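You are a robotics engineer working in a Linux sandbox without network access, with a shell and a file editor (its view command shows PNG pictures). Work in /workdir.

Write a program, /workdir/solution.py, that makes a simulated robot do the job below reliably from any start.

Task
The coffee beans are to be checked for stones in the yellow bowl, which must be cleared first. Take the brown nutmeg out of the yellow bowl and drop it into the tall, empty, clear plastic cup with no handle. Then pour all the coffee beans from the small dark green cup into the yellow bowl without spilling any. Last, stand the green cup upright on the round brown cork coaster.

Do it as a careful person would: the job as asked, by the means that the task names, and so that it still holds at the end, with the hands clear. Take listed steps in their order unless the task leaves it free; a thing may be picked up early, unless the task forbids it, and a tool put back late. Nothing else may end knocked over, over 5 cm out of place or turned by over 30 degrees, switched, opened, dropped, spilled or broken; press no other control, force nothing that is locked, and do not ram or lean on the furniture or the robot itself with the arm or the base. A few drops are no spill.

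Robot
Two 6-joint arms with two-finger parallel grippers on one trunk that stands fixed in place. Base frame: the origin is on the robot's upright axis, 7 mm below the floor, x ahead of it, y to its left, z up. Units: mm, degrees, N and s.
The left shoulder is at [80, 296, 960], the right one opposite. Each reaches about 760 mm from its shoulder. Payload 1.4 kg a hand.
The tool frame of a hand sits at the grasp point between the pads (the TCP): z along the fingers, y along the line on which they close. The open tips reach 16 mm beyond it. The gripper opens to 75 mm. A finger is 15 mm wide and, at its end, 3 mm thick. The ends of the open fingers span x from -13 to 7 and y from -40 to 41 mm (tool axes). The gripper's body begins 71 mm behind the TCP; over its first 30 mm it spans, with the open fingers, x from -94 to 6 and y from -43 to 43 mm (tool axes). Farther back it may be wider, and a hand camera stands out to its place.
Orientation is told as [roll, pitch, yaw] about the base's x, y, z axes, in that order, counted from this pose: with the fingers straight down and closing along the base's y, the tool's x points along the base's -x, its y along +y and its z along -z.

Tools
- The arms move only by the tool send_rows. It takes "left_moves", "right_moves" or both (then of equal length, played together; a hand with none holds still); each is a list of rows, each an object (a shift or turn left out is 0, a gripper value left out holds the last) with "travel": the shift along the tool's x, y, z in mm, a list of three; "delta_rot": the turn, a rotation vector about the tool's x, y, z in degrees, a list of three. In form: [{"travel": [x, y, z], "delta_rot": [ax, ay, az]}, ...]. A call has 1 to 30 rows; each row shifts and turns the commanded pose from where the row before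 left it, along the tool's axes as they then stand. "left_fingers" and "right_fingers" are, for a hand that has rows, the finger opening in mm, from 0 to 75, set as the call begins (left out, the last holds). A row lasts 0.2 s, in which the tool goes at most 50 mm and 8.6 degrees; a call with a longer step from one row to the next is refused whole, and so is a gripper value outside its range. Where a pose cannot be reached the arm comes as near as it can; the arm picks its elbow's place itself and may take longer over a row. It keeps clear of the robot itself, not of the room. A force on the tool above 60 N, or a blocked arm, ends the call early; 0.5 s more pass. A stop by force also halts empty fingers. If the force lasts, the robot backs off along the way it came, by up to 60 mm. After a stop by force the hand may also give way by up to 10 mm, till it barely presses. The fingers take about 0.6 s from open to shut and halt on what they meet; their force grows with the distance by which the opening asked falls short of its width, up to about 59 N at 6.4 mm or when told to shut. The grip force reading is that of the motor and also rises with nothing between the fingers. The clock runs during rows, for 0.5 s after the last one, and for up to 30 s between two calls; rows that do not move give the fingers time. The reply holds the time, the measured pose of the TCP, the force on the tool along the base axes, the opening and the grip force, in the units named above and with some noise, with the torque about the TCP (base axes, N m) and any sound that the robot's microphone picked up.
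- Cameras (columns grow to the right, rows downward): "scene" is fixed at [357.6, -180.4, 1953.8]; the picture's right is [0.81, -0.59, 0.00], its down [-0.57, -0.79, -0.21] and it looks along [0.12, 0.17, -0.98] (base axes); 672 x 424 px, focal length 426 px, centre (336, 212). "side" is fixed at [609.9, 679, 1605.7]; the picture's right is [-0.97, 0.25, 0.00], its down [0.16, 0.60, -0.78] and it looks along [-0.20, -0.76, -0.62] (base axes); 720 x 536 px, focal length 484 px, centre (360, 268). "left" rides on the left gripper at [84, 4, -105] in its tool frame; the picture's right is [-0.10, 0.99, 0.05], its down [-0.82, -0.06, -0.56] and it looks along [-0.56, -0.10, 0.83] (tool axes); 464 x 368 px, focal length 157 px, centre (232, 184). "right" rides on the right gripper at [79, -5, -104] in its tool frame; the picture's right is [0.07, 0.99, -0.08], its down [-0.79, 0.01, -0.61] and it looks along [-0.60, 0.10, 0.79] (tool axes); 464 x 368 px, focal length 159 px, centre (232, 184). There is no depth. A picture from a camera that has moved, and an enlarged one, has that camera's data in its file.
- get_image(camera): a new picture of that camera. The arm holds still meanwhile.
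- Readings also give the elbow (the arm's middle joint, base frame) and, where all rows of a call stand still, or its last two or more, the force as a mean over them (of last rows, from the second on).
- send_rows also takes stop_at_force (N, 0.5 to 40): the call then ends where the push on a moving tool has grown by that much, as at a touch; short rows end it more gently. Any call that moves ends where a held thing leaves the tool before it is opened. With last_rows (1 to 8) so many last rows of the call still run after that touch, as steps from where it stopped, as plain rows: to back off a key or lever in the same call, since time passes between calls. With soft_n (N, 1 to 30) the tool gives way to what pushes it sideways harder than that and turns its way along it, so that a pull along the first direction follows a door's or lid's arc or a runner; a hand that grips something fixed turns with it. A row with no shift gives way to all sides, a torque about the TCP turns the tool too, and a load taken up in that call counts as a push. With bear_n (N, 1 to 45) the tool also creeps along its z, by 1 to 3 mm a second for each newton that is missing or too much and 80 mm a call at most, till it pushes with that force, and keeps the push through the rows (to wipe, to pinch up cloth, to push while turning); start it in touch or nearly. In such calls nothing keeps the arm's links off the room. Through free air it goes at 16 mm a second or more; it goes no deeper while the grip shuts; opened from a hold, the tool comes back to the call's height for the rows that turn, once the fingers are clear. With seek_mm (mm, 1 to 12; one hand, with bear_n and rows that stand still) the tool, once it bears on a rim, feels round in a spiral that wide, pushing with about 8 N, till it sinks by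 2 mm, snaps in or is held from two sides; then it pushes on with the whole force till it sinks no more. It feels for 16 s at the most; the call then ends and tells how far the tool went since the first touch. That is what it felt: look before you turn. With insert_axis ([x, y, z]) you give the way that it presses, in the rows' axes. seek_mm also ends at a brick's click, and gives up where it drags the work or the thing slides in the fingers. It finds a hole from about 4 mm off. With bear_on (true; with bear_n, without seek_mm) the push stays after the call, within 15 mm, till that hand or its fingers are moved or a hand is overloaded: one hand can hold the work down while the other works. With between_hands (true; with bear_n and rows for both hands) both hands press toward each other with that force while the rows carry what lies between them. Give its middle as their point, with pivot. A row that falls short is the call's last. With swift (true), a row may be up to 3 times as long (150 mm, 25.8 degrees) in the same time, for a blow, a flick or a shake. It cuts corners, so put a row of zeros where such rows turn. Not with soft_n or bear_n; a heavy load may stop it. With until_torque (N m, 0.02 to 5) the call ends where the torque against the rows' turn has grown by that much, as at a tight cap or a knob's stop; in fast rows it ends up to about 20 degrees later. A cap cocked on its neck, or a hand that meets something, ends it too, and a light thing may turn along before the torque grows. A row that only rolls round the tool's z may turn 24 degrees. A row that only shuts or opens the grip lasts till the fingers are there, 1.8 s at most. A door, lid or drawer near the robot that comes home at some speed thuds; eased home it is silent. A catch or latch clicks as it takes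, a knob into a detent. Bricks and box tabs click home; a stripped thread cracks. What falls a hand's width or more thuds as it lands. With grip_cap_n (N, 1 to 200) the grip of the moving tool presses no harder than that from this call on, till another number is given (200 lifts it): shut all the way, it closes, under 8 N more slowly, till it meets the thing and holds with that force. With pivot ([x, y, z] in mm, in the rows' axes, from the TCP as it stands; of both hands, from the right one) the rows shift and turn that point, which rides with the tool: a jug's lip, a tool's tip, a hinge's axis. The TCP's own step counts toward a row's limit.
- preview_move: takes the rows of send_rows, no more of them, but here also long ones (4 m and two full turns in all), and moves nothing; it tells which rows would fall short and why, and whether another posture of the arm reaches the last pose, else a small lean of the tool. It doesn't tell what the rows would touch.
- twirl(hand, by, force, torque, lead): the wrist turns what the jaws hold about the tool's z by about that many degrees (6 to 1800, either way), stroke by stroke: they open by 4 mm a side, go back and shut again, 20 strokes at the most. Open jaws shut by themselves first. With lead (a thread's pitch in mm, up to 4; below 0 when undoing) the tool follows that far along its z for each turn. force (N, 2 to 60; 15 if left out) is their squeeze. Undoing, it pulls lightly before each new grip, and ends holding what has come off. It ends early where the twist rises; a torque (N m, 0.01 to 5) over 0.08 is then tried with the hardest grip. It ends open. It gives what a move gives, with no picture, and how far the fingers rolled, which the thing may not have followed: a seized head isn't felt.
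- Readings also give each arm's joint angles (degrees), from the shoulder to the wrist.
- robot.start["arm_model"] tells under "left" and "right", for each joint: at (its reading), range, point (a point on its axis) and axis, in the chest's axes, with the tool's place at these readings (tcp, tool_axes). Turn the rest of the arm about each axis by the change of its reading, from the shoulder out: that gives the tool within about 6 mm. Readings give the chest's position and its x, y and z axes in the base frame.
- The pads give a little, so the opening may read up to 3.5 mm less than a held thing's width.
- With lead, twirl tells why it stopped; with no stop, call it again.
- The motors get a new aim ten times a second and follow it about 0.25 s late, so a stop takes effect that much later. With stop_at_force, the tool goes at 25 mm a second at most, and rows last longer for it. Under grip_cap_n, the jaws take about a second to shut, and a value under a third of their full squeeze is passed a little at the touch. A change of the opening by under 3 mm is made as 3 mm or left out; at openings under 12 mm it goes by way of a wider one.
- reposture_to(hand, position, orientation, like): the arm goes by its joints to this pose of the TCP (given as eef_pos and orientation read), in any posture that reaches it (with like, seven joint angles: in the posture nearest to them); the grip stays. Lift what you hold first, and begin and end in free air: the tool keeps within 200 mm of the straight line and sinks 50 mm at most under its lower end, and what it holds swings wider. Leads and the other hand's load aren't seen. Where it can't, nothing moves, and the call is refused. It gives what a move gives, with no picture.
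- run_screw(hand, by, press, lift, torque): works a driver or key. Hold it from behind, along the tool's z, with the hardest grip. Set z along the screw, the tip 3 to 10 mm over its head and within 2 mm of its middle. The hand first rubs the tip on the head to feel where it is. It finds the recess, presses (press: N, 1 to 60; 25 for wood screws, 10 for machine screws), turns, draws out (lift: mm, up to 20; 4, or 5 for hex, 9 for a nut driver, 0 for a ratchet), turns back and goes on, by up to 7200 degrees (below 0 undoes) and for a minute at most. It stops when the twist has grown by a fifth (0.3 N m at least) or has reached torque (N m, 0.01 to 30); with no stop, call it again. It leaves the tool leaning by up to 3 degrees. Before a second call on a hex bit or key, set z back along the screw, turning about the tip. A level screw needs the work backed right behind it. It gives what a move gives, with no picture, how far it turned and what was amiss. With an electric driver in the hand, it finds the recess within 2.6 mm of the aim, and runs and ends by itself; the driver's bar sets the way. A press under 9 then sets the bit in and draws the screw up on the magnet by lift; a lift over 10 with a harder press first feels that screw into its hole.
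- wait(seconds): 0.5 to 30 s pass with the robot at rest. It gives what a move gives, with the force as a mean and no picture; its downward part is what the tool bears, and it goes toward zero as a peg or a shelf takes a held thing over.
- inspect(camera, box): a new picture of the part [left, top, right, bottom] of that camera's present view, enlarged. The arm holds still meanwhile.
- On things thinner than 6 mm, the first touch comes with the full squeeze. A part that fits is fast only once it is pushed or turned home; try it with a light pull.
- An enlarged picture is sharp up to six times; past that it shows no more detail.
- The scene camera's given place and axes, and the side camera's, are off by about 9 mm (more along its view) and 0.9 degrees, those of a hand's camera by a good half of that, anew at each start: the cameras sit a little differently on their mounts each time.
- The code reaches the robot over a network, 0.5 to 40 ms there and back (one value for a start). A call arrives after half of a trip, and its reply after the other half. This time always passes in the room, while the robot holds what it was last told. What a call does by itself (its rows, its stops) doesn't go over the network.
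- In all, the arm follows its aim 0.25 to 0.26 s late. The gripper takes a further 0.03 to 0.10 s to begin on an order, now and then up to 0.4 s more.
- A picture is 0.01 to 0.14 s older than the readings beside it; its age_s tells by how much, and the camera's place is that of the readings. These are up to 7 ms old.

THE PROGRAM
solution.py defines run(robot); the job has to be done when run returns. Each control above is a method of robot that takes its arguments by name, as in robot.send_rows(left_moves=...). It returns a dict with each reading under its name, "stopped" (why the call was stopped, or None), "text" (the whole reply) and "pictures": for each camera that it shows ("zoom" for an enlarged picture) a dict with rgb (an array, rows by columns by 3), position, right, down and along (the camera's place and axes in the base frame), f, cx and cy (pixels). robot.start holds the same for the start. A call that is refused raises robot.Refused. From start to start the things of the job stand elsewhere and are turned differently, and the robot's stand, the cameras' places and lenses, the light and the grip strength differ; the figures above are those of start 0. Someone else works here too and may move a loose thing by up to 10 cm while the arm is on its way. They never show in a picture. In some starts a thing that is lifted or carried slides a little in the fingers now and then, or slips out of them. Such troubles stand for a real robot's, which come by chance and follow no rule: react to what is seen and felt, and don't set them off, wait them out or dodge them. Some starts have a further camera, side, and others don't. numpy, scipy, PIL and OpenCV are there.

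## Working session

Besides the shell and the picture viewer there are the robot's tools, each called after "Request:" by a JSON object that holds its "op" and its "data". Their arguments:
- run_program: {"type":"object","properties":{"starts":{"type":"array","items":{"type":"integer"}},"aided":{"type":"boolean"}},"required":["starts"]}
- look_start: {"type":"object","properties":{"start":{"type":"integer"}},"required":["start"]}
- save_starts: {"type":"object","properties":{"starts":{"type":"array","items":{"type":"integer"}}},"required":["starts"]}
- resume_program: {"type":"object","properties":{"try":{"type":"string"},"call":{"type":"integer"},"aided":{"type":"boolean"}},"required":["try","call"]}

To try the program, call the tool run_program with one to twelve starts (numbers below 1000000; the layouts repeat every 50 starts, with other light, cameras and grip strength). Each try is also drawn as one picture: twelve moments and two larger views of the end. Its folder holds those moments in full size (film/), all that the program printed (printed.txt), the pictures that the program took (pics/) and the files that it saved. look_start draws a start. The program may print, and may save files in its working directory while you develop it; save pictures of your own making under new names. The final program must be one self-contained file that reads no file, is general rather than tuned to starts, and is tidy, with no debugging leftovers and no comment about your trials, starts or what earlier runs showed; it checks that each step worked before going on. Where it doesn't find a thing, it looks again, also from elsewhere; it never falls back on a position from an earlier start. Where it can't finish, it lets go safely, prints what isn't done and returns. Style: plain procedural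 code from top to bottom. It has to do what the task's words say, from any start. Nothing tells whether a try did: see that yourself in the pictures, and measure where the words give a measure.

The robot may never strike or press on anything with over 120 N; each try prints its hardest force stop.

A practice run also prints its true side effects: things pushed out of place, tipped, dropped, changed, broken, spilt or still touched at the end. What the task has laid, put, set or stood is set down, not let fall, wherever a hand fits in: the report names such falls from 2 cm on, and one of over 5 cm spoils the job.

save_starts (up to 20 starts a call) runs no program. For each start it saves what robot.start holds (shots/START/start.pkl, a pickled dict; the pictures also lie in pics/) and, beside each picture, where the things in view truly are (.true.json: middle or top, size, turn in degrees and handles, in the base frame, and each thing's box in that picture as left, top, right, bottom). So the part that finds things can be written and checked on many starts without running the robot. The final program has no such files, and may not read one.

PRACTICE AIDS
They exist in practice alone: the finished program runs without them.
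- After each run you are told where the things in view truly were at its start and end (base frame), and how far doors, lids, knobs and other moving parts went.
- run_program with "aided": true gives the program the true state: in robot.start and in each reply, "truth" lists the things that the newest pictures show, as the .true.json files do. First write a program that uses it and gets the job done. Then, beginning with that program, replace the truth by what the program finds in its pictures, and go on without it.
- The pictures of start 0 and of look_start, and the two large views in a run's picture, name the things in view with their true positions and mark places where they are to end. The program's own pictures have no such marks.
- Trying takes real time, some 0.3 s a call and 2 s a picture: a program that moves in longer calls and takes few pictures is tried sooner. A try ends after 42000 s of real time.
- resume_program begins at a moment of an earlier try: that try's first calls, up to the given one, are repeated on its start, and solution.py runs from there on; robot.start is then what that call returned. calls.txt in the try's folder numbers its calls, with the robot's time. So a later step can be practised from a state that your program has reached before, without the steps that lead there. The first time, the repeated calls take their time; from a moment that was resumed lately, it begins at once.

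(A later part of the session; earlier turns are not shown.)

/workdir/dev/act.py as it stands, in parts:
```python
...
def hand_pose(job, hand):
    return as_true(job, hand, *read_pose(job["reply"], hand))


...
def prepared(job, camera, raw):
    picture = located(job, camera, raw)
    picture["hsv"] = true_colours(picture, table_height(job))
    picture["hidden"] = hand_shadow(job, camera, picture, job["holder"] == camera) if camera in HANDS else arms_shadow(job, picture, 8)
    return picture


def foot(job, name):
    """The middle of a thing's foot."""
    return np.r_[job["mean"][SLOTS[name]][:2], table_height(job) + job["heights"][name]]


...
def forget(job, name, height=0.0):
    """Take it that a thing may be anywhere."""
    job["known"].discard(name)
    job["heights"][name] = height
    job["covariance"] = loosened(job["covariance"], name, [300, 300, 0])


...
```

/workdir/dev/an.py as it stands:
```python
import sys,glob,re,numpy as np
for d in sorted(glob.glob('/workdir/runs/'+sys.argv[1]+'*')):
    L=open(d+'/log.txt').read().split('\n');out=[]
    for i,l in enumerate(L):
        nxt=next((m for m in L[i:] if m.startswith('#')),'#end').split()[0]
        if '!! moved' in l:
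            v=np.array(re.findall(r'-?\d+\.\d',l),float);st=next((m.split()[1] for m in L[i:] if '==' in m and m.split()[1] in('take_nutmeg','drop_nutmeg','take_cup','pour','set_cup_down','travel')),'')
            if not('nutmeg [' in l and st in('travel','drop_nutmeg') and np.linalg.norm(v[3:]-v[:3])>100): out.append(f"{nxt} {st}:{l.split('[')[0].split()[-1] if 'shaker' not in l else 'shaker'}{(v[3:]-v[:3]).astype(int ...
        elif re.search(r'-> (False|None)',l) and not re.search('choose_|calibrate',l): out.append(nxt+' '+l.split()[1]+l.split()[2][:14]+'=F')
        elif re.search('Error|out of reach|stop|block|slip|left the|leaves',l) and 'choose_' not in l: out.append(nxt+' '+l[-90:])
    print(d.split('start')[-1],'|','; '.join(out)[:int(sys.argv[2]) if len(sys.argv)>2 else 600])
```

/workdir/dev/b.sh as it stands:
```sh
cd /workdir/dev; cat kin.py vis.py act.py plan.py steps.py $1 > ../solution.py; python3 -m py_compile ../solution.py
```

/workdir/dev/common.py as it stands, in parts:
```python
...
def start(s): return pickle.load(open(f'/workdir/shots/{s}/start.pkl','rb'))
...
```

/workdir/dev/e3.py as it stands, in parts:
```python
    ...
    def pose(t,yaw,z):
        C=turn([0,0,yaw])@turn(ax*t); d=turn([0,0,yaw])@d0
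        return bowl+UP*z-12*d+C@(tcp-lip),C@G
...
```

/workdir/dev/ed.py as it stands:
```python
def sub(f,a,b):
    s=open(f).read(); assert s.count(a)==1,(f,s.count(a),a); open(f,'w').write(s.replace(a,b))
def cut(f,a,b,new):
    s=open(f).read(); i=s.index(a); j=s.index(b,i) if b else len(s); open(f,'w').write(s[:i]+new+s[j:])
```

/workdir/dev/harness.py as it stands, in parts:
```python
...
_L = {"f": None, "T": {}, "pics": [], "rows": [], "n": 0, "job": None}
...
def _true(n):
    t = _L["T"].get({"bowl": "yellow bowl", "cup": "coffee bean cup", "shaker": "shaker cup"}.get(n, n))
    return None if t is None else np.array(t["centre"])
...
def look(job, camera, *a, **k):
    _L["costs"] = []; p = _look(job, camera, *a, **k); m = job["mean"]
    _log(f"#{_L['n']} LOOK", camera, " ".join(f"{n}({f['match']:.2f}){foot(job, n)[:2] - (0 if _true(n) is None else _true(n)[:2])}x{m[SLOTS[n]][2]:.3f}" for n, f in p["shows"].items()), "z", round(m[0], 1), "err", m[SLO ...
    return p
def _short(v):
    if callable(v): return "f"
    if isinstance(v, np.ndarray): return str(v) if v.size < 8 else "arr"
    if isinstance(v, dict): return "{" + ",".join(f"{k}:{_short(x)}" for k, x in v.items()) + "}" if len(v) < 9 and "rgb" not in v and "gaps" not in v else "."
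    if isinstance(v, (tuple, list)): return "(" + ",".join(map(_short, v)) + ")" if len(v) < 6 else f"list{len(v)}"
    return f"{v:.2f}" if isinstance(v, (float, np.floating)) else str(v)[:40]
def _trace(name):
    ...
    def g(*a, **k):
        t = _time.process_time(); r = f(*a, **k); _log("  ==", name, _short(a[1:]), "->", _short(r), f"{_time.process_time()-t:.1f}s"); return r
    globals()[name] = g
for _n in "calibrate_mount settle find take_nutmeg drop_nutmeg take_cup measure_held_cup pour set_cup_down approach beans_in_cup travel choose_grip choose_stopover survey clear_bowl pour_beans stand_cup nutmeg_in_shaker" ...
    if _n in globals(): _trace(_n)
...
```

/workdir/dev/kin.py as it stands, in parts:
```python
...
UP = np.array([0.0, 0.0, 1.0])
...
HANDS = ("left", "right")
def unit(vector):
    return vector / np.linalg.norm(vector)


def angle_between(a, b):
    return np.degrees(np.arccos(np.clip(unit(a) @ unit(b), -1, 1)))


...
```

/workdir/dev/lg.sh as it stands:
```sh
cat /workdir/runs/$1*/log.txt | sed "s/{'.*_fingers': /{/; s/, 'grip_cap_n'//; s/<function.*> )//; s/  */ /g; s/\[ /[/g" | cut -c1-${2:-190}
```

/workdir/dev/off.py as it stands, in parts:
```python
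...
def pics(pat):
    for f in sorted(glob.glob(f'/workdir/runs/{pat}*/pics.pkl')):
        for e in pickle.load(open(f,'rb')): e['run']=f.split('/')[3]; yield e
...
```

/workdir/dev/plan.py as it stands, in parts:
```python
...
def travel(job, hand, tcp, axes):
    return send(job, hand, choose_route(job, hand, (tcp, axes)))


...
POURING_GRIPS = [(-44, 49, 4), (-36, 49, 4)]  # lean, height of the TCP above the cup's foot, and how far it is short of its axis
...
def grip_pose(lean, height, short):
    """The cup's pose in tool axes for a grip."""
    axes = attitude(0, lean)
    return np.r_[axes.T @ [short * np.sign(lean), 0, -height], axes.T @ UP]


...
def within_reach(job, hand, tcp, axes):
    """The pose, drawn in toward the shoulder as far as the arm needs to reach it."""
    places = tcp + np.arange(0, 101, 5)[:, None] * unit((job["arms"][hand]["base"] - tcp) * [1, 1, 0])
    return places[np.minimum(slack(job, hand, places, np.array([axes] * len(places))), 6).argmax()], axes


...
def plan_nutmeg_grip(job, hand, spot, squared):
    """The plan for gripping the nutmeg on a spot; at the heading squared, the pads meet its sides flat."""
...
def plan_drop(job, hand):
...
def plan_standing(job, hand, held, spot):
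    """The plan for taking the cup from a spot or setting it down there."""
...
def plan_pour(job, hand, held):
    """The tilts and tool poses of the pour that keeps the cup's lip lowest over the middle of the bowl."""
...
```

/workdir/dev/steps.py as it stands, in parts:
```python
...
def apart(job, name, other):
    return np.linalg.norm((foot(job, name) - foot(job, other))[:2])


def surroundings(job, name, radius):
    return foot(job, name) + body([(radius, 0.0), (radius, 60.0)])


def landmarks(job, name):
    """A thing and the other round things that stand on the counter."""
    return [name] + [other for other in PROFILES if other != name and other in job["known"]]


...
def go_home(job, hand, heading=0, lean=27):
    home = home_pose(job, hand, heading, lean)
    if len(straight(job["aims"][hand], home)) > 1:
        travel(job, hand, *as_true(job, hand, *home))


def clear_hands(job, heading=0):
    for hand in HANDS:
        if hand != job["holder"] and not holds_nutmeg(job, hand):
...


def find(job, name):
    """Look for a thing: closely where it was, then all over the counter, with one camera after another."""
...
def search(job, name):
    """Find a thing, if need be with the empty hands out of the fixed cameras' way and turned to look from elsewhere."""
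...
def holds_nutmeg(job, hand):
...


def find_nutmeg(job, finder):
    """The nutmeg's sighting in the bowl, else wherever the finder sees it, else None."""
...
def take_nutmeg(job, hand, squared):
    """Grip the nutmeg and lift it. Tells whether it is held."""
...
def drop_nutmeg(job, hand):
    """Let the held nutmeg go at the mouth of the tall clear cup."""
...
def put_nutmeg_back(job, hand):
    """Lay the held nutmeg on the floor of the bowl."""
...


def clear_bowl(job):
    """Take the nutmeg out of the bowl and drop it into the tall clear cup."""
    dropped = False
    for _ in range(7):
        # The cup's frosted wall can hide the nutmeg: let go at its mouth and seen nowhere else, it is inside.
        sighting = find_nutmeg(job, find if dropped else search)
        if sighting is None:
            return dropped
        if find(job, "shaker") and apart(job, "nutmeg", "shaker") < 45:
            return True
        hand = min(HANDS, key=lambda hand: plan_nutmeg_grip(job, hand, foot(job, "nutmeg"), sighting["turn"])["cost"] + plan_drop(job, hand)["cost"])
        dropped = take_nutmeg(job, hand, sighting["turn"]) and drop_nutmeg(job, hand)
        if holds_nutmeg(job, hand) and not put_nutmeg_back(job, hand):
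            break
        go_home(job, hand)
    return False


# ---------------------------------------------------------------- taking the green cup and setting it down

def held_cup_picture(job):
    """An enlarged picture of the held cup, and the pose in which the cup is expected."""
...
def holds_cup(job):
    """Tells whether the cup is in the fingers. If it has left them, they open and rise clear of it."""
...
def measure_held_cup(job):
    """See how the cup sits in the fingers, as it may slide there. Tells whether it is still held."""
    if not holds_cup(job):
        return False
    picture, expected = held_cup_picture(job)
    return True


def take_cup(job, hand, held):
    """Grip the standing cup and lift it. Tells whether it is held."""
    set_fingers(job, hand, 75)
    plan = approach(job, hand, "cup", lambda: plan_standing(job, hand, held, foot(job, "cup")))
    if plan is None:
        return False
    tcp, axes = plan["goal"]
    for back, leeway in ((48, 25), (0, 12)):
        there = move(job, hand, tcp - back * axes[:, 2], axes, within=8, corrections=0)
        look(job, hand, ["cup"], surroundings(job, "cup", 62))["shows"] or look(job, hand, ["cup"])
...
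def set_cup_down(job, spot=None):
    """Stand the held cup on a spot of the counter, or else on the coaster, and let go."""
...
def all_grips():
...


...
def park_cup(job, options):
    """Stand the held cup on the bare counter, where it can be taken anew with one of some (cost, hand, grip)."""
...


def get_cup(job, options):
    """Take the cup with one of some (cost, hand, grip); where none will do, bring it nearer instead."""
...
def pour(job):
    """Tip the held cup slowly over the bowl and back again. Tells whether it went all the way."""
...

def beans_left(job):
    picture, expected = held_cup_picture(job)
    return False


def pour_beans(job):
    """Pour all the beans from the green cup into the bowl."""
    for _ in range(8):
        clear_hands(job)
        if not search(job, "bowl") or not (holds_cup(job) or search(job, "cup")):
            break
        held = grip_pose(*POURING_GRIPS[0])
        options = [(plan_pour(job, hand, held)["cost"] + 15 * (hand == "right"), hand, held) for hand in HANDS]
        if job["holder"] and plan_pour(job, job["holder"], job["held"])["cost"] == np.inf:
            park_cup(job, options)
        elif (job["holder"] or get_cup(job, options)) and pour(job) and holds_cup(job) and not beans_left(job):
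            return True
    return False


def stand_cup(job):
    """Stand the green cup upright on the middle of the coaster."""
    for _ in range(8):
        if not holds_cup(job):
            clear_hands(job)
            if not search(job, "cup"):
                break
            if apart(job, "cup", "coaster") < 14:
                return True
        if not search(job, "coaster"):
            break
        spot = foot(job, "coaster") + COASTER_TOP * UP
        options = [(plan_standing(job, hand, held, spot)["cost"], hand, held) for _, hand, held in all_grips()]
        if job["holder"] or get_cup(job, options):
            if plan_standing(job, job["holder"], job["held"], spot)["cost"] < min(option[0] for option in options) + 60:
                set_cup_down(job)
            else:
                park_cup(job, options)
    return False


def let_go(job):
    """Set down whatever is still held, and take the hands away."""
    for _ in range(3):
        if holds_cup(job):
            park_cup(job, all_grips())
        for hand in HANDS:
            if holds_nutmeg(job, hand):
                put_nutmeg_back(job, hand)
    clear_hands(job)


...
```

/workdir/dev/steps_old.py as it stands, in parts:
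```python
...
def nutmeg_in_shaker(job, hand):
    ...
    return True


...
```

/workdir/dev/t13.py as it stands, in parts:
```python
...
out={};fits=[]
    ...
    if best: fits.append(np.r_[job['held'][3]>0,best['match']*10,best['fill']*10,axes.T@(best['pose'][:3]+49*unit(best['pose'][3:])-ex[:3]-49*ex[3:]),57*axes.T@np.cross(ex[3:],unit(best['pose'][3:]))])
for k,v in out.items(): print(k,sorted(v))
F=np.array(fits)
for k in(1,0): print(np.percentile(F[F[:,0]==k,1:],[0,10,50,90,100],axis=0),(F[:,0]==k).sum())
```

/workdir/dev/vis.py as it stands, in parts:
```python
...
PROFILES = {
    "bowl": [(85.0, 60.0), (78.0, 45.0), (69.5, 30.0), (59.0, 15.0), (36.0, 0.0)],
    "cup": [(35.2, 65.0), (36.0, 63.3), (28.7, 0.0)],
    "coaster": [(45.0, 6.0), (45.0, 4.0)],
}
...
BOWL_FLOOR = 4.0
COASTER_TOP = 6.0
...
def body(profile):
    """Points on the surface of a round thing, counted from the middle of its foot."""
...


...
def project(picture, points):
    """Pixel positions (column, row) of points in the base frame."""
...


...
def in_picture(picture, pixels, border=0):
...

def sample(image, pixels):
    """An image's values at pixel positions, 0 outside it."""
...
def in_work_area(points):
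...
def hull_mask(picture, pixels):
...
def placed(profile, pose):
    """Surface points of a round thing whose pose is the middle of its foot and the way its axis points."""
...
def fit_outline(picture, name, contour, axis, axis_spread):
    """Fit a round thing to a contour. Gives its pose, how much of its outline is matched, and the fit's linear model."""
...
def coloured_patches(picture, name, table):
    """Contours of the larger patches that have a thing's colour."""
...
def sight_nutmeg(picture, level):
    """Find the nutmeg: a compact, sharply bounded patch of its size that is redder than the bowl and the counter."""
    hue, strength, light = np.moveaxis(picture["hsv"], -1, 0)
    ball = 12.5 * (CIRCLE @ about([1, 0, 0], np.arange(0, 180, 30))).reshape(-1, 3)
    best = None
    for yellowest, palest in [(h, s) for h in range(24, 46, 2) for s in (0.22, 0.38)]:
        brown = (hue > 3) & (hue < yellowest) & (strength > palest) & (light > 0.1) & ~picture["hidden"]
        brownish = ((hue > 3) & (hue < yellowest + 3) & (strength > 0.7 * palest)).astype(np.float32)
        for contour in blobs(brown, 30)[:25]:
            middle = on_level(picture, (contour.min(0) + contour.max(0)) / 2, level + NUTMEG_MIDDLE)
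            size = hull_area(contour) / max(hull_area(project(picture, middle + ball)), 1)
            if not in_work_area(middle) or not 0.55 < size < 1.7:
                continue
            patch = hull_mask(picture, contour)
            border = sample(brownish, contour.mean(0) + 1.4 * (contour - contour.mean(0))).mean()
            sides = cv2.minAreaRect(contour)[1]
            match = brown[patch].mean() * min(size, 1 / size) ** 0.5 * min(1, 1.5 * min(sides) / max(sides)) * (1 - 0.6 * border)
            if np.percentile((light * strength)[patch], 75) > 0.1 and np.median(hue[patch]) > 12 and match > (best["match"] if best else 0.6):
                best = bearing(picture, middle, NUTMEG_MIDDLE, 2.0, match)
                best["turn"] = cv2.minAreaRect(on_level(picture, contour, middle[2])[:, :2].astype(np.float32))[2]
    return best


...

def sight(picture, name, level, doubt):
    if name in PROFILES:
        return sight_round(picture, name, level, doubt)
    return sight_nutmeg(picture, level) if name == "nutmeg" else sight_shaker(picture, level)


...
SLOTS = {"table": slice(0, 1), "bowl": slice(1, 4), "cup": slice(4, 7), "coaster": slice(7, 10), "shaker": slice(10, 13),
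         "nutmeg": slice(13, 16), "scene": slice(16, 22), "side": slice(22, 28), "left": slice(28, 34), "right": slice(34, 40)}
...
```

```bash
cd /workdir/dev && python3 - <<'E'
from ed import *
sub('vis.py','''            if not in_work_area(middle) or not 0.55 < size < 1.7:
                continue''','''            in_view = in_picture(picture, contour, 3).all() and angle_between(picture["position"] - middle, UP) < 60
            if not in_view or not in_work_area(middle) or not 0.55 < size < 1.7:
                continue''')
sub('vis.py','''def sight(picture, name, level, doubt):''','''def sight_under(picture, cup, radius):
    """The middle of a coaster of that radius which shows round a standing cup's foot, or None."""
    hue, strength, light = np.moveaxis(picture["hsv"], -1, 0)
    votes = np.where((hue > 15) & (hue < 58) & (strength > 0.28) & (strength < 0.7) & (light > 0.25), 1, -1).astype(np.float32)
    votes[picture["hidden"] | hull_mask(picture, project(picture, cup + body(np.add(PROFILES["cup"], [2, 0]))))] = 0
    offsets = np.stack(np.meshgrid(np.arange(-120.0, 121), np.arange(-120.0, 121), 0), -1)[:, :, 0]
    away = np.linalg.norm(offsets, axis=-1)
    scores = cv2.filter2D(sample(votes, project(picture, cup + offsets)), -1, np.float32(away < radius)) * (away < 70)
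    return cup + offsets.reshape(-1, 3)[scores.argmax()] if scores.max() > 150 else None


def bean_area(picture, pose):
    """How many square mm of the green inside of a cup, seen from above, are covered by something dark brown."""
    per_mm = picture["f"] / np.linalg.norm(pose[:3] - picture["position"])
    red, green, _ = np.moveaxis(cv2.GaussianBlur(picture["rgb"].astype(np.float32), (0, 0), per_mm), -1, 0)
    inside = hull_mask(picture, project(picture, placed([(27.0, 65.0)], pose)))
    return (inside & (red > green) & (red < np.percentile(green[inside], 70))).sum() / per_mm ** 2


def sight(picture, name, level, doubt):''')
sub('steps.py','''    picture, expected = held_cup_picture(job)
    return True
''','''    picture, expected = held_cup_picture(job)
    tcp, axes = hand_pose(job, job["holder"])
    for contour in coloured_patches(picture, "cup", expected[2])[:1]:
        fit = fit_outline(picture, "cup", contour, unit(expected[3:]), 0.1)
        if fit and fit["match"] > 0.9 and abs(fit["fill"] - 1) < 0.04:
            seen = np.r_[axes.T @ (fit["pose"][:3] - tcp), axes.T @ unit(fit["pose"][3:])]
            change = seen - job["held"]
            slid = change[:3] + 49 * change[3:]
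            if abs(slid[1]) < 2.5 and abs(change[4]) < 0.07 and np.linalg.norm(slid) < 14:
                job["held"] = job["held"] + 0.7 * change * [1, 0, 1, 1, 0, 1]
                job["held"][3:] = unit(job["held"][3:])
    return True
''')
cut('steps.py','def beans_left','def pour_beans','''def beans_left(job):
    """Hold the cup upright over where it stood, and see whether beans show in it."""
    hand = job["holder"]
    plan = plan_standing(job, hand, job["held"], foot(job, "cup"))
    if plan["cost"] == np.inf or not travel(job, hand, *within_reach(job, hand, plan["goal"][0] + 45 * UP, plan["goal"][1])):
        return False
    picture, expected = held_cup_picture(job)
    return angle_between(picture["position"] - expected[:3], expected[3:]) < 25 and bean_area(picture, expected) > 25


''')
cut('steps.py','def pour_beans','def let_go','''def pour_beans(job):
    """Pour all the beans from the green cup into the bowl."""
    pours = 0
    for _ in range(9):
        clear_hands(job)
        if not search(job, "bowl") or not (holds_cup(job) or search(job, "cup")):
            break
        held = grip_pose(*POURING_GRIPS[0])
        options = [(plan_pour(job, hand, held)["cost"] + 15 * (hand == "right"), hand, held) for hand in HANDS]
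        if job["holder"] and plan_pour(job, job["holder"], job["held"])["cost"] == np.inf:
            park_cup(job, options)
        elif (job["holder"] or get_cup(job, options)) and pour(job) and holds_cup(job):
            pours += 1
            if not beans_left(job):
                return True
            if pours == 3:
                print("Not sure that the green cup is empty: something dark still shows in it after three pours.")
                return True
    return False


def off_centre(job):
    """How far the standing cup is from the middle of the coaster."""
    for camera in [camera for camera in ("scene", "side") if camera in job["robot"].start["pictures"]]:
        picture = look(job, camera, landmarks(job, "cup"), surroundings(job, "cup", 130))
        if "cup" in picture["shows"]:
            middle = sight_under(picture, foot(job, "cup"), PROFILES["coaster"][0][0] * job["mean"][SLOTS["coaster"]][2])
            if middle is not None:
                job["mean"][SLOTS["coaster"]][:2] = middle[:2]
                break
    return apart(job, "cup", "coaster")


def stand_cup(job):
    """Stand the green cup upright on the middle of the coaster."""
    for attempt in range(9):
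        if holds_cup(job):
            find(job, "coaster")
        else:
            clear_hands(job)
            if not search(job, "cup"):
                break
            if off_centre(job) < 12 + attempt and job["heights"]["cup"] > 0:
                return True
        spot = foot(job, "coaster") + COASTER_TOP * UP
        options = [(plan_standing(job, hand, held, spot)["cost"], hand, held) for _, hand, held in all_grips()]
        if job["holder"] or get_cup(job, options):
            if plan_standing(job, job["holder"], job["held"], spot)["cost"] < min(option[0] for option in options) + 60:
                set_cup_down(job)
            else:
                park_cup(job, options)
    return False


''')
cut('steps.py','def clear_bowl','# ---------------------------------------------------------------- taking','''def nutmeg_in_shaker(job):
    """Tells whether the nutmeg shows on the floor of the tall clear cup."""
    forget(job, "nutmeg", BOWL_FLOOR)
    for camera in [camera for camera in ("scene", "side") if camera in job["robot"].start["pictures"]]:
        seen = look(job, camera, ["shaker", "nutmeg"], surroundings(job, "shaker", 60))["shows"]
        if "nutmeg" in seen and apart(job, "nutmeg", "shaker") < 42:
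            return True
    return False


def clear_bowl(job):
    """Take the nutmeg out of the bowl and drop it into the tall clear cup."""
    dropped = False
    for _ in range(7):
        # The cup's frosted wall can hide the nutmeg: let go at its mouth and seen nowhere else, it is inside.
        sighting = find_nutmeg(job, find if dropped else search)
        if sighting is None:
            break
        find(job, "shaker")
        if apart(job, "nutmeg", "shaker") < 42:
            return True
        costs = [plan_nutmeg_grip(job, hand, foot(job, "nutmeg"), sighting["turn"])["cost"] + plan_drop(job, hand)["cost"] for hand in HANDS]
        hand = HANDS[np.argmin(costs)]
        if take_nutmeg(job, hand, sighting["turn"]):
            dropped = drop_nutmeg(job, hand)
        if holds_nutmeg(job, hand) and not put_nutmeg_back(job, hand):
            break
        go_home(job, hand)
        if dropped and nutmeg_in_shaker(job):
            break
    return dropped


''')
sub('harness.py','beans_in_cup travel','beans_left off_centre shift_seen lower_and_let_go travel')
sub('harness.py','"->", _short(r), ','"->", _short(r), _L["job"]["held"] * [1, 1, 1, 57, 57, 57] if name == "measure_held_cup" and r else "", ')
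sub('t13.py',"F=np.array(fits)","F=np.array(fits);F=F[(F[:,1]>9)&(abs(F[:,2]-10)<.4)&(abs(F[:,4])<2.5)&(np.hypot(F[:,6],F[:,8])<4)&(np.linalg.norm(F[:,3:6],axis=1)<14)]")
sub('t13.py',"for k,v in out.items(): print(k,sorted(v))","")
E
python3 t13.py 01; cat > t14.py <<'E'
exec(open('off.py').read())
for d in sorted(glob.glob(f'../runs/{sys.argv[1]}*')):
    e=[e for e in pics(d.split('/')[-1]) if e['cam']=='scene'][-1];job=e['job'];p=prepared(job,'scene',e['pic'])
    m=sight_under(p,foot(job,'cup'),45*job['mean'][9]);T=e['truth']
    print(d[-3:],None if m is None else (m-foot(job,'cup'))[:2],np.subtract(T['coaster']['centre'],T['coffee bean cup']['centre'])[:2],end='; ')
E
python3 t14.py 01; sh b.sh harness.py
```

```text
[[ 9.5  9.9 -1.8 -1.5 -4.8 -2.8 -5.3 -2.8]
 [ 9.9  9.9 -1.3 -0.9 -1.9 -2.5 -4.4 -2.4]
 [10.2 10.   0.4 -0.1  0.2 -0.7  0.7 -0.7]
 [11.4 10.   1.9  0.7  2.3  0.9  2.8  0.9]
 [12.  10.1  3.8  1.2  4.1  1.4  6.1  1.4]] 30
[[ 9.4  9.6 -6.6 -1.7 -3.8 -0.5 -4.9 -1.6]
 [10.1  9.8 -3.2 -0.8 -3.2 -0.3 -2.4 -0.7]
 [14.2  9.9 -0.7 -0.2 -1.6  0.  -0.5 -0. ]
 [17.3 10.2  0.4  0.6  1.8  0.5  1.4  0.5]
 [19.  10.3  1.3  1.2  4.1  1.1  2.7  1.1]] 39
100 [-1.  0.] [1. 5.]; 104 [0. 2.] [0. 7.]; 108 [1. 2.] [0. 0.]; 131 [11. -3.] [23.  4.]; 136 None [-139.  184.]; 149 [ 9. 21.] [ 8. 21.]; 108 [-3.  3.] [-3.  1.]; 203 [-5.  3.] [-2.  7.]; 211 [-1. -3.] [ 1. -5.]; 215 [0. 1.] [3. 3.]; 222 [-2.  0.] [2. 1.]; 233 [-3.  2.] [0. 2.]; 236 [-10.  -1.] [-4. -1.]; 240 [-7.  1.] [-3.  1.]; 245 [-2. -1.] [ 2. -1.]; 247 [-5. -2.] [-2. -3.]; 249 [13.  8.] [ 4. -2.]; 305 [-8. -1.] [-6.  0.]; 
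```

Request:
{"op": "run_program", "data": {"starts": [1012,1016]}}

```text
start 1012: the program ran to its end; ended at 169 s after 146 calls; force stops 0; side effects: none; picture: runs/019_start1012/film.png
truly, at the start (base frame, mm): nutmeg middle [599.0, -177.0, 900.0], turned -88.0 degrees; shaker cup middle [617.0, -330.0, 962.0], turned -76.0 degrees; coffee bean cup middle [471.0, -52.0, 920.0], turned -71.0 degrees; yellow bowl middle [599.0, -177.0, 918.0], turned -88.0 degrees; coaster middle [494.0, 224.0, 890.0], turned 82.0 degrees; coffee tin middle [580.0, 392.0, 932.0], turned -71.0 degrees; glass middle [481.0, -287.0, 635.0], turned 93.0 degrees; plate middle [530.0, 375.0, 674.0], turned -47.0 degrees; plate middle [530.0, 375.0, 669.0], turned 42.0 degrees; plate middle [530.0, 375.0, 663.0], turned -122.0 degrees; plate middle [530.0, 375.0, 657.0], turned -23.0 degrees; tall glass middle [487.0, 170.0, 655.0], turned -19.0 degrees; plate middle [529.0, 375.0, 651.0], turned 130.0 degrees; ramekin middle [453.0, -427.0, 610.0], turned -58.0 degrees; plate middle [530.0, 375.0, 646.0], turned -99.0 degrees; glass middle [469.0, -159.0, 635.0], turned 66.0 degrees
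truly, at the end (base frame, mm): nutmeg middle [606.0, -343.0, 900.0], turned -16.0 degrees; shaker cup middle [618.0, -330.0, 962.0], turned -76.0 degrees; coffee bean cup middle [514.0, 222.0, 925.0], turned -50.0 degrees; yellow bowl middle [599.0, -177.0, 918.0], turned -88.0 degrees; coaster middle [515.0, 223.0, 890.0], turned 81.0 degrees; microwave door middle [331.0, -659.0, 1113.0], turned to 0.0 degrees (shut 0.0, open 100.0); coffee tin middle [580.0, 392.0, 932.0], turned -71.0 degrees; microwave time dial middle [81.0, -642.0, 1118.0], turned to -0.0 degrees (shut 0.0, open 330.0); microwave stop button middle [103.0, -650.0, 1021.0], slid to -0.0 (shut 0.0, open 2.0); microwave start button middle [59.0, -652.0, 1021.0], slid to -0.0 (shut 0.0, open 2.0)
truly, parts that move: microwave door turns from 0 (shut) to 100 (open) degrees: 0 at the start, 0 to 0 on the way, 0 at the end; microwave stop button slides from 0 (shut) to 2 (open) mm: -0 at the start, -0 to -0 on the way, -0 at the end; microwave time dial turns from 0 (shut) to 330 (open) degrees: -0 at the start, -0 to -0 on the way, -0 at the end; microwave start button slides from 0 (shut) to 2 (open) mm: -0 at the start, -0 to -0 on the way, -0 at the end; milk frother switch slides from 0 (shut) to 16 (open) mm: 0 at the start, 0 to 0 on the way, 0 at the end; milk frother whisk turns from 0 (shut) to 360 (open) degrees: 0 at the start, 0 to 0 on the way, 0 at the end; coffee maker switch slides from 0 (shut) to 16 (open) mm: 0 at the start, 0 to 0 on the way, 0 at the end

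start 1016: the program ran to its end; ended at 119 s after 87 calls; force stops 0; side effects: none; picture: runs/019_start1016/film.png
truly, at the start (base frame, mm): nutmeg middle [544.0, 53.0, 895.0], turned -86.0 degrees; shaker cup middle [587.0, -124.0, 956.0], turned 141.0 degrees; coffee bean cup middle [428.0, 240.0, 914.0], turned 109.0 degrees; yellow bowl middle [544.0, 53.0, 912.0], turned -86.0 degrees; coaster middle [527.0, 329.0, 884.0], turned 119.0 degrees; tall glass middle [394.0, 275.0, 649.0], turned -40.0 degrees; tall glass middle [444.0, 149.0, 649.0], turned 35.0 degrees; ramekin middle [442.0, -338.0, 604.0], turned -77.0 degrees; glass middle [457.0, -215.0, 629.0], turned 115.0 degrees; glass middle [411.0, -127.0, 629.0], turned 152.0 degrees; plate middle [466.0, 441.0, 668.0], turned -45.0 degrees; plate middle [466.0, 441.0, 663.0], turned 44.0 degrees; glass middle [413.0, 62.0, 629.0], turned -92.0 degrees; plate middle [466.0, 441.0, 657.0], turned -120.0 degrees; plate middle [466.0, 442.0, 651.0], turned -21.0 degrees; plate middle [466.0, 441.0, 645.0], turned 132.0 degrees
truly, at the end (base frame, mm): nutmeg middle [603.0, -123.0, 895.0], turned -127.0 degrees; shaker cup middle [587.0, -124.0, 956.0], turned 141.0 degrees; coffee bean cup middle [527.0, 332.0, 920.0], turned 124.0 degrees; yellow bowl middle [545.0, 53.0, 912.0], turned -86.0 degrees; coaster middle [525.0, 332.0, 884.0], turned 119.0 degrees; microwave door middle [307.0, -599.0, 1107.0], turned to 0.0 degrees (shut 0.0, open 100.0); microwave time dial middle [56.0, -592.0, 1112.0], turned to -0.0 degrees (shut 0.0, open 330.0); microwave stop button middle [79.0, -599.0, 1015.0], slid to -0.0 (shut 0.0, open 2.0); microwave start button middle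 [35.0, -602.0, 1015.0], slid to -0.0 (shut 0.0, open 2.0); coffee tin middle [503.0, 621.0, 926.0], turned -68.0 degrees; toaster oven door middle [298.0, -651.0, 1370.0], turned to -0.0 degrees (shut 0.0, open 88.0)
truly, parts that move: microwave door turns from 0 (shut) to 100 (open) degrees: 0 at the start, 0 to 0 on the way, 0 at the end; microwave stop button slides from 0 (shut) to 2 (open) mm: -0 at the start, -0 to -0 on the way, -0 at the end; microwave start button slides from 0 (shut) to 2 (open) mm: -0 at the start, -0 to -0 on the way, -0 at the end; microwave time dial turns from 0 (shut) to 330 (open) degrees: -0 at the start, -0 to -0 on the way, -0 at the end; toaster oven door turns from 0 (shut) to 88 (open) degrees: -0 at the start, -0 to -0 on the way, -0 at the end; milk frother switch slides from 0 (shut) to 16 (open) mm: 0 at the start, 0 to 0 on the way, 0 at the end; milk frother whisk turns from 0 (shut) to 360 (open) degrees: 0 at the start, 0 to 0 on the way, 0 at the end; coffee maker switch slides from 0 (shut) to 16 (open) mm: 0 at the start, 0 to 0 on the way, 0 at the end
```

```bash
cd /workdir/dev && python3 an.py 019 && sh lg.sh 019_start1012 170 | tail -110
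```

```text
1012 | #80 beans_left()=F; #119 set_cup_down()=F
1016 | #72 beans_left()=F
 == measure_held_cup () -> True [-31.4 0. 39.3 37.6 0. -42.8] 0.1s
 == approach (right,bowl,f) -> {cost:78.21,start:([629.8 -153.5 1023.4],arr),poses:list91} 1.5s
#69 r t73 n3 [633 -157 996] e [-1 0 -2] q [27 49 52 42 126 -80] F 1 w 65.5 
#70 r t76 n8 [627 -162 994] e [-1 -1 -3] q [26 39 72 20 122 -65] F 3 w 65.5 
#71 LOOK scene bowl(1.07)[601.6 -179.8]x0.995 z 882.6 err [1. -0.8 0.1 2.7 2.6 -6.8] [11]
#72 LOOK right bowl(0.76)[601.8 -179.5]x0.994 z 882.7 err [-2.2 -0.8 1.3 -4.4 2.5 -1.1] [4]
 == shift_seen (right,bowl) -> 1.71 0.2s
#73 r t82 n30 [619 -175 976] e [35 12 -31] q [20 28 95 -7 110 -25] F 6 w 65.5 
#74 r t89 n30 [590 -186 1005] e [5 1 -3] q [15 20 124 -56 97 -13] F 4 w 65.5 
#75 r t91 n10 [584 -188 1010] e [0 -1 2] q [15 21 127 -63 97 -12] F 1 w 65.5 
#76 r t96 n18 [628 -163 999] e [-1 -1 1] q [26 38 73 19 122 -64] F 3 w 65.5 
#77 r t100 n21 [636 -156 1028] e [2 0 4] q [27 50 44 47 126 -79] F 6 w 65.5 
 == travel (right,[629.8 -153.5 1023.4],arr) -> True 0.3s
 == pour () -> True 2.1s
#78 r t105 n18 [478 -57 981] e [1 -1 2] q [47 38 68 66 129 -99] F 7 w 65.3 
 == travel (right,[473.1 -52.7 978. ],arr) -> True 0.3s
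 == beans_left () -> False 0.3s
 == pour_beans () -> True 4.5s
#80 LOOK scene coaster(0.99)[500.5 224.1]x1.051 z 882.7 err [1. -0.8 0.1 2.3 2.3 -7.1] [4]
 == find (coaster) -> . 0.2s
 == choose_stopover (right,[-31.4 0. 39.3 0.7 0. -0.8],list16) -> (18.25,[488. -64. 882.7]) 2.1s
#81 r t110 n8 [412 -110 974] e [0 -1 0] q [49 20 98 57 129 -96] F 5 w 65.3 
 == travel (right,[407.3 -106.1 972.9],arr) -> True 0.3s
#82 LOOK scene bowl(0.98)[602.2 -177.8]x0.995 z 882.7 err [1. -0.8 0.1 2.1 2.3 -7.1] [8]
#83 LOOK right bowl(0.67)[602.2 -177.9]x0.996 z 882.6 err [-3.7 -1.4 1.9 -0.6 5. -2.4] [6]
 == measure_held_cup () -> True [-31.4 0. 39.3 37.6 0. -42.8] 0.1s
 == approach (right,bowl,f) -> {cost:9.92,goal:([486.1 -62.7 932.9],arr),start:([407.3 -106.1 972.9],arr)} 0.7s
#85 r t112 n6 [485 -69 954] e [-2 -1 0] q [45 38 75 59 127 -100] F 9 w 65.3 
#86 r t113 n5 [487 -68 937] e [0 0 2] q [45 39 77 55 128 -100] F 3 w 65.3 
#87 r t114 n2 [488 -68 936] e [1 0 5] q [45 39 78 55 128 -100] F 4 w 65.3 
#88 r t115 n3 [488 -68 935] e [1 0 4] q [45 39 78 54 128 -100] F 3 w 75.0 75 
#89 r t117 n7 [460 -50 975] e [0 -1 -1] q [49 37 71 66 128 -95] F 3 w 75.0 
#90 r t118 n3 [454 -46 1019] e [0 -1 -1] q [50 37 61 77 128 -94] F 6 w 75.0 
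#91 LOOK right cup(0.97)[485.6 -58.6]x1.002 bowl(0.92)[601.6 -177.6]x0.995 coaster(1.24)[500.6 222.8]x1.049 z 883.1 err [-2.4 -1.4 1.3 0.2 7.3 1. ] [17]
 == lower_and_let_go (0.00) -> True 0.2s
 == set_cup_down ([488. -64. 882.7]) -> True 0.9s
#92 r t125 n30 [273 -296 1097] e [3 4 -3] q [2 -21 95 80 91 -3] F 5 w 75.0 
#93 r t126 n3 [268 -300 1099] e [-2 -1 -1] q [0 -22 95 80 90 0] F 3 w 75.0 
 == travel (right,[270.2 -292.6 1101. ],arr) -> True 0.2s
#94 LOOK scene cup(0.99)[486.2 -59. ]x1.002 bowl(0.98)[602.2 -177.7]x0.995 coaster(1.02)[500.7 222.8]x1.050 z 883.1 err [1. -0.8 0.1 1.8 2.9 -8.2] [7]
 == find (cup) -> . 0.2s
#95 LOOK scene cup(0.99)[486.3 -59.1]x1.003 bowl(0.86)[602.3 -177.6]x0.995 z 883.2 err [1. -0.8 0.1 1.8 2.9 -8.5] [6]
#96 LOOK side cup(1.02)[485.3 -59.3]x1.003 z 883.5 err [-0. -0.1 -0.1 0.9 0.2 -1.4] [4]
 == off_centre () -> 282.13 0.4s
 == choose_grip (list16) -> (11.08,left,[27.8 0. 39.3 -0.6 0. -0.8]) 0.1s
#97 l t128 n2 [267 298 1102] e [-3 -2 2] q [0 -22 95 80 90 0] F 0 w 74.8 75 
#98 l t133 n21 [456 -30 1009] e [0 0 1] q [40 27 72 40 92 -1] F 1 w 74.8 
 == travel (left,[455.2 -34. 1008.7],arr) -> True 0.2s
#99 LOOK scene cup(1.03)[485.4 -59.6]x1.004 bowl(0.97)[601.1 -178.2]x0.995 coaster(1.04)[499.9 222.2]x1.048 z 883.6 err [0.9 -0.8 0.1 1.5 3.1 -8.3] [11]
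#100 LOOK left cup(1.02)[484.9 -60.9]x1.004 z 884.6 err [0.3 1.5 -0.5 1.2 10.1 -9.7] [9]
 == approach (left,cup,f) -> {cost:4.09,goal:([481.8 -58.3 932.6],arr),start:([454.7 -35.6 1009.7],arr)} 0.6s
#101 l t135 n4 [456 -48 980] e [-1 0 1] q [42 30 74 35 92 1] F 6 w 74.8 
#102 LOOK left cup(0.86)[484.2 -61. ]x1.004 z 884.2 err [0.7 2.7 -0.6 3. 9.8 -9.4] [4]
#103 l t136 n1 [453 -48 973] e [-1 1 -5] q [42 28 78 32 93 2] F 5 w 74.8 
#104 l t136 n1 [455 -48 980] e [-1 0 -1] q [42 28 76 33 93 2] F 2 w 74.8 
#105 l t138 n6 [478 -68 944] e [0 0 3] q [42 36 73 28 93 1] F 5 w 74.8 
#106 LOOK left cup(1.08)[485.1 -60.8]x1.003 z 884.2 err [0.8 2.3 -0.1 1.6 9.3 -10.2] [3]
#107 l t139 n1 [479 -67 943] e [-1 1 0] q [42 36 72 29 92 1] F 11 w 74.8 
#108 l t140 n5 [480 -67 944] e [0 1 1] q [42 37 72 29 92 1] F 5 w 68.1 0 
#109 l t142 n3 [480 -66 973] e [0 0 1] q [42 36 66 35 92 1] F 2 w 68.1 
 == measure_held_cup () -> True [27.8 -0. 40.8 -36.6 -0. -43.7] 0.1s
 == take_cup (left,[27.8 0. 39.3 -0.6 0. -0.8]) -> True 0.8s
#111 l t146 n16 [494 213 1011] e [1 0 1] q [12 8 96 33 91 2] F 4 w 67.4 
 == travel (left,[494.5 222.3 999.3],arr) -> True 0.3s
#112 LOOK scene z 884.2 err [0.9 -0.8 0.1 1.2 2.5 -7.6] []
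#113 LOOK left coaster(0.81)[499.2 222.6]x1.048 z 883.9 err [-0.1 2.6 0. 1.9 -0.4 -6.3] [5]
 == measure_held_cup () -> True [27.8 -0. 40.8 -36.6 -0. -43.7] 0.1s
 == approach (left,coaster,f) -> {cost:3.83,goal:([494.5 223.4 939. ],arr),start:([494.5 223.4 999. ],arr)} 0.6s
#115 l t148 n4 [502 220 979] e [10 -4 16] q [10 8 105 20 90 0] F 5 w 67.4 
#116 l t149 n1 [500 221 979] e [14 -6 27] q [10 7 108 17 90 0] F 6 w 67.4 
#117 l t149 n1 [498 221 980] e [18 -8 29] q [10 6 110 15 90 0] F 6 w 67.4 
#118 l t150 n1 [498 222 980] e [18 -9 28] q [10 6 110 15 89 0] F 6 w 67.4 
 == set_cup_down () -> False 0.6s
#119 LOOK scene z 883.9 err [1. -0.8 0.1 1.2 2.2 -7. ] []
#120 LOOK scene bowl(0.97)[599.4 -178.8]x0.997 z 884.0 err [1. -0.8 0.1 1.3 2.3 -7. ] [5]
#121 LOOK scene bowl(0.98)[600. -178.7]x0.997 z 884.0 err [1. -0.8 0.2 1.1 2.2 -7. ] [7]
#122 LOOK scene bowl(0.98)[600.2 -178.7]x0.997 z 884.0 err [1. -0.8 0.2 0.9 2.1 -7. ] [7]
#123 LOOK scene z 884.0 err [1. -0.8 0.2 0.9 2.1 -7. ] []
#124 LOOK side z 884.0 err [-0.1 -0.1 -0.1 0.8 -0. -1.2] []
#125 LOOK side bowl(0.64)[599.4 -177.9]x0.996 z 884.2 err [-0.1 0.1 -0.2 1.8 -0.7 -1.5] [9]
#126 LOOK side bowl(0.66)[599.3 -177. ]x0.994 z 884.2 err [-0. 0.1 -0.2 2.2 -1.5 -0.9] [6]
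#127 LOOK side bowl(0.67)[599.2 -176.8]x0.994 z 884.3 err [-0. 0.2 -0.2 2.5 -1.7 -1.3] [6]
#128 LOOK side z 884.3 err [-0. 0.2 -0.2 2.5 -1.7 -1.3] []
#129 LOOK right coaster(0.72)[496.4 223.8]x1.045 bowl(1.13)[599.4 -177.1]x0.993 z 884.6 err [-2.3 0.2 -0.5 -19.9 15.3 4.9] [17]
 == find (coaster) -> . 1.7s
#130 l t154 n5 [491 224 1007] e [-1 1 1] q [10 8 98 32 90 0] F 4 w 67.4 
 == travel (left,[491.6 224.6 999.7],arr) -> True 0.3s
#131 LOOK scene z 884.6 err [1. -0.7 0.3 0.4 2.8 -8.5] []
#132 LOOK left coaster(0.73)[496.3 223.5]x1.044 z 884.6 err [-0. 2.1 0.2 -1.3 0.6 -5.6] [4]
 == measure_held_cup () -> True [27.8 -0. 40.8 -36.6 -0. -43.7] 0.1s
 == approach (left,coaster,f) -> {cost:2.99,goal:([491.5 224.3 939.7],arr),start:([491.5 224.3 999.7],arr)} 0.6s
#134 l t155 n3 [500 223 976] e [7 -1 13] q [10 9 105 22 90 0] F 4 w 67.4 
#135 l t156 n1 [499 222 977] e [11 -2 23] q [10 7 108 18 90 0] F 7 w 67.4 
#136 l t157 n1 [498 223 977] e [15 -3 26] q [10 6 109 17 90 0] F 7 w 67.4 
#137 l t158 n1 [498 223 977] e [17 -3 26] q [10 6 110 16 90 0] F 6 w 67.4 
#138 l t160 n9 [512 221 974] e [31 -5 54] q [10 7 113 7 90 0] F 10 w 67.4 
#139 l t161 n2 [514 220 973] e [33 -6 58] q [10 7 114 6 90 0] F 11 w 67.4 
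#140 l t162 n3 [486 225 921] e [5 -1 5] q [10 10 116 10 90 0] F 1 w 75.0 75 
#141 l t164 n7 [454 231 961] e [0 0 -1] q [10 0 117 20 90 0] F 3 w 75.0 
#142 l t165 n3 [446 232 1004] e [0 0 -2] q [10 -3 110 29 90 0] F 3 w 75.0 
#143 LOOK left cup(0.97)[522.5 221.5]x1.002 z 884.6 err [0.1 2.4 0.2 -1.1 0.5 -4.9] [7]
 == lower_and_let_go (6.00) -> True 0.2s
 == set_cup_down () -> True 0.8s
#144 l t168 n12 [270 299 1099] e [1 -1 -1] q [0 -22 95 80 90 0] F 3 w 75.0 
 == travel (left,[268.9 300.6 1095.1],arr) -> True 0.2s
#145 LOOK scene cup(0.84)[516.4 223.3]x1.000 z 884.7 err [1. -0.7 0.3 0.4 3.3 -8.8] [8]
 == find (cup) -> . 0.3s
#146 LOOK scene cup(0.84)[516.1 222.8]x1.000 z 884.7 err [0.9 -0.8 0.3 0.2 3.9 -8.7] [5]
 == off_centre () -> 2.00 0.2s
 == stand_cup () -> True 8.8s
```

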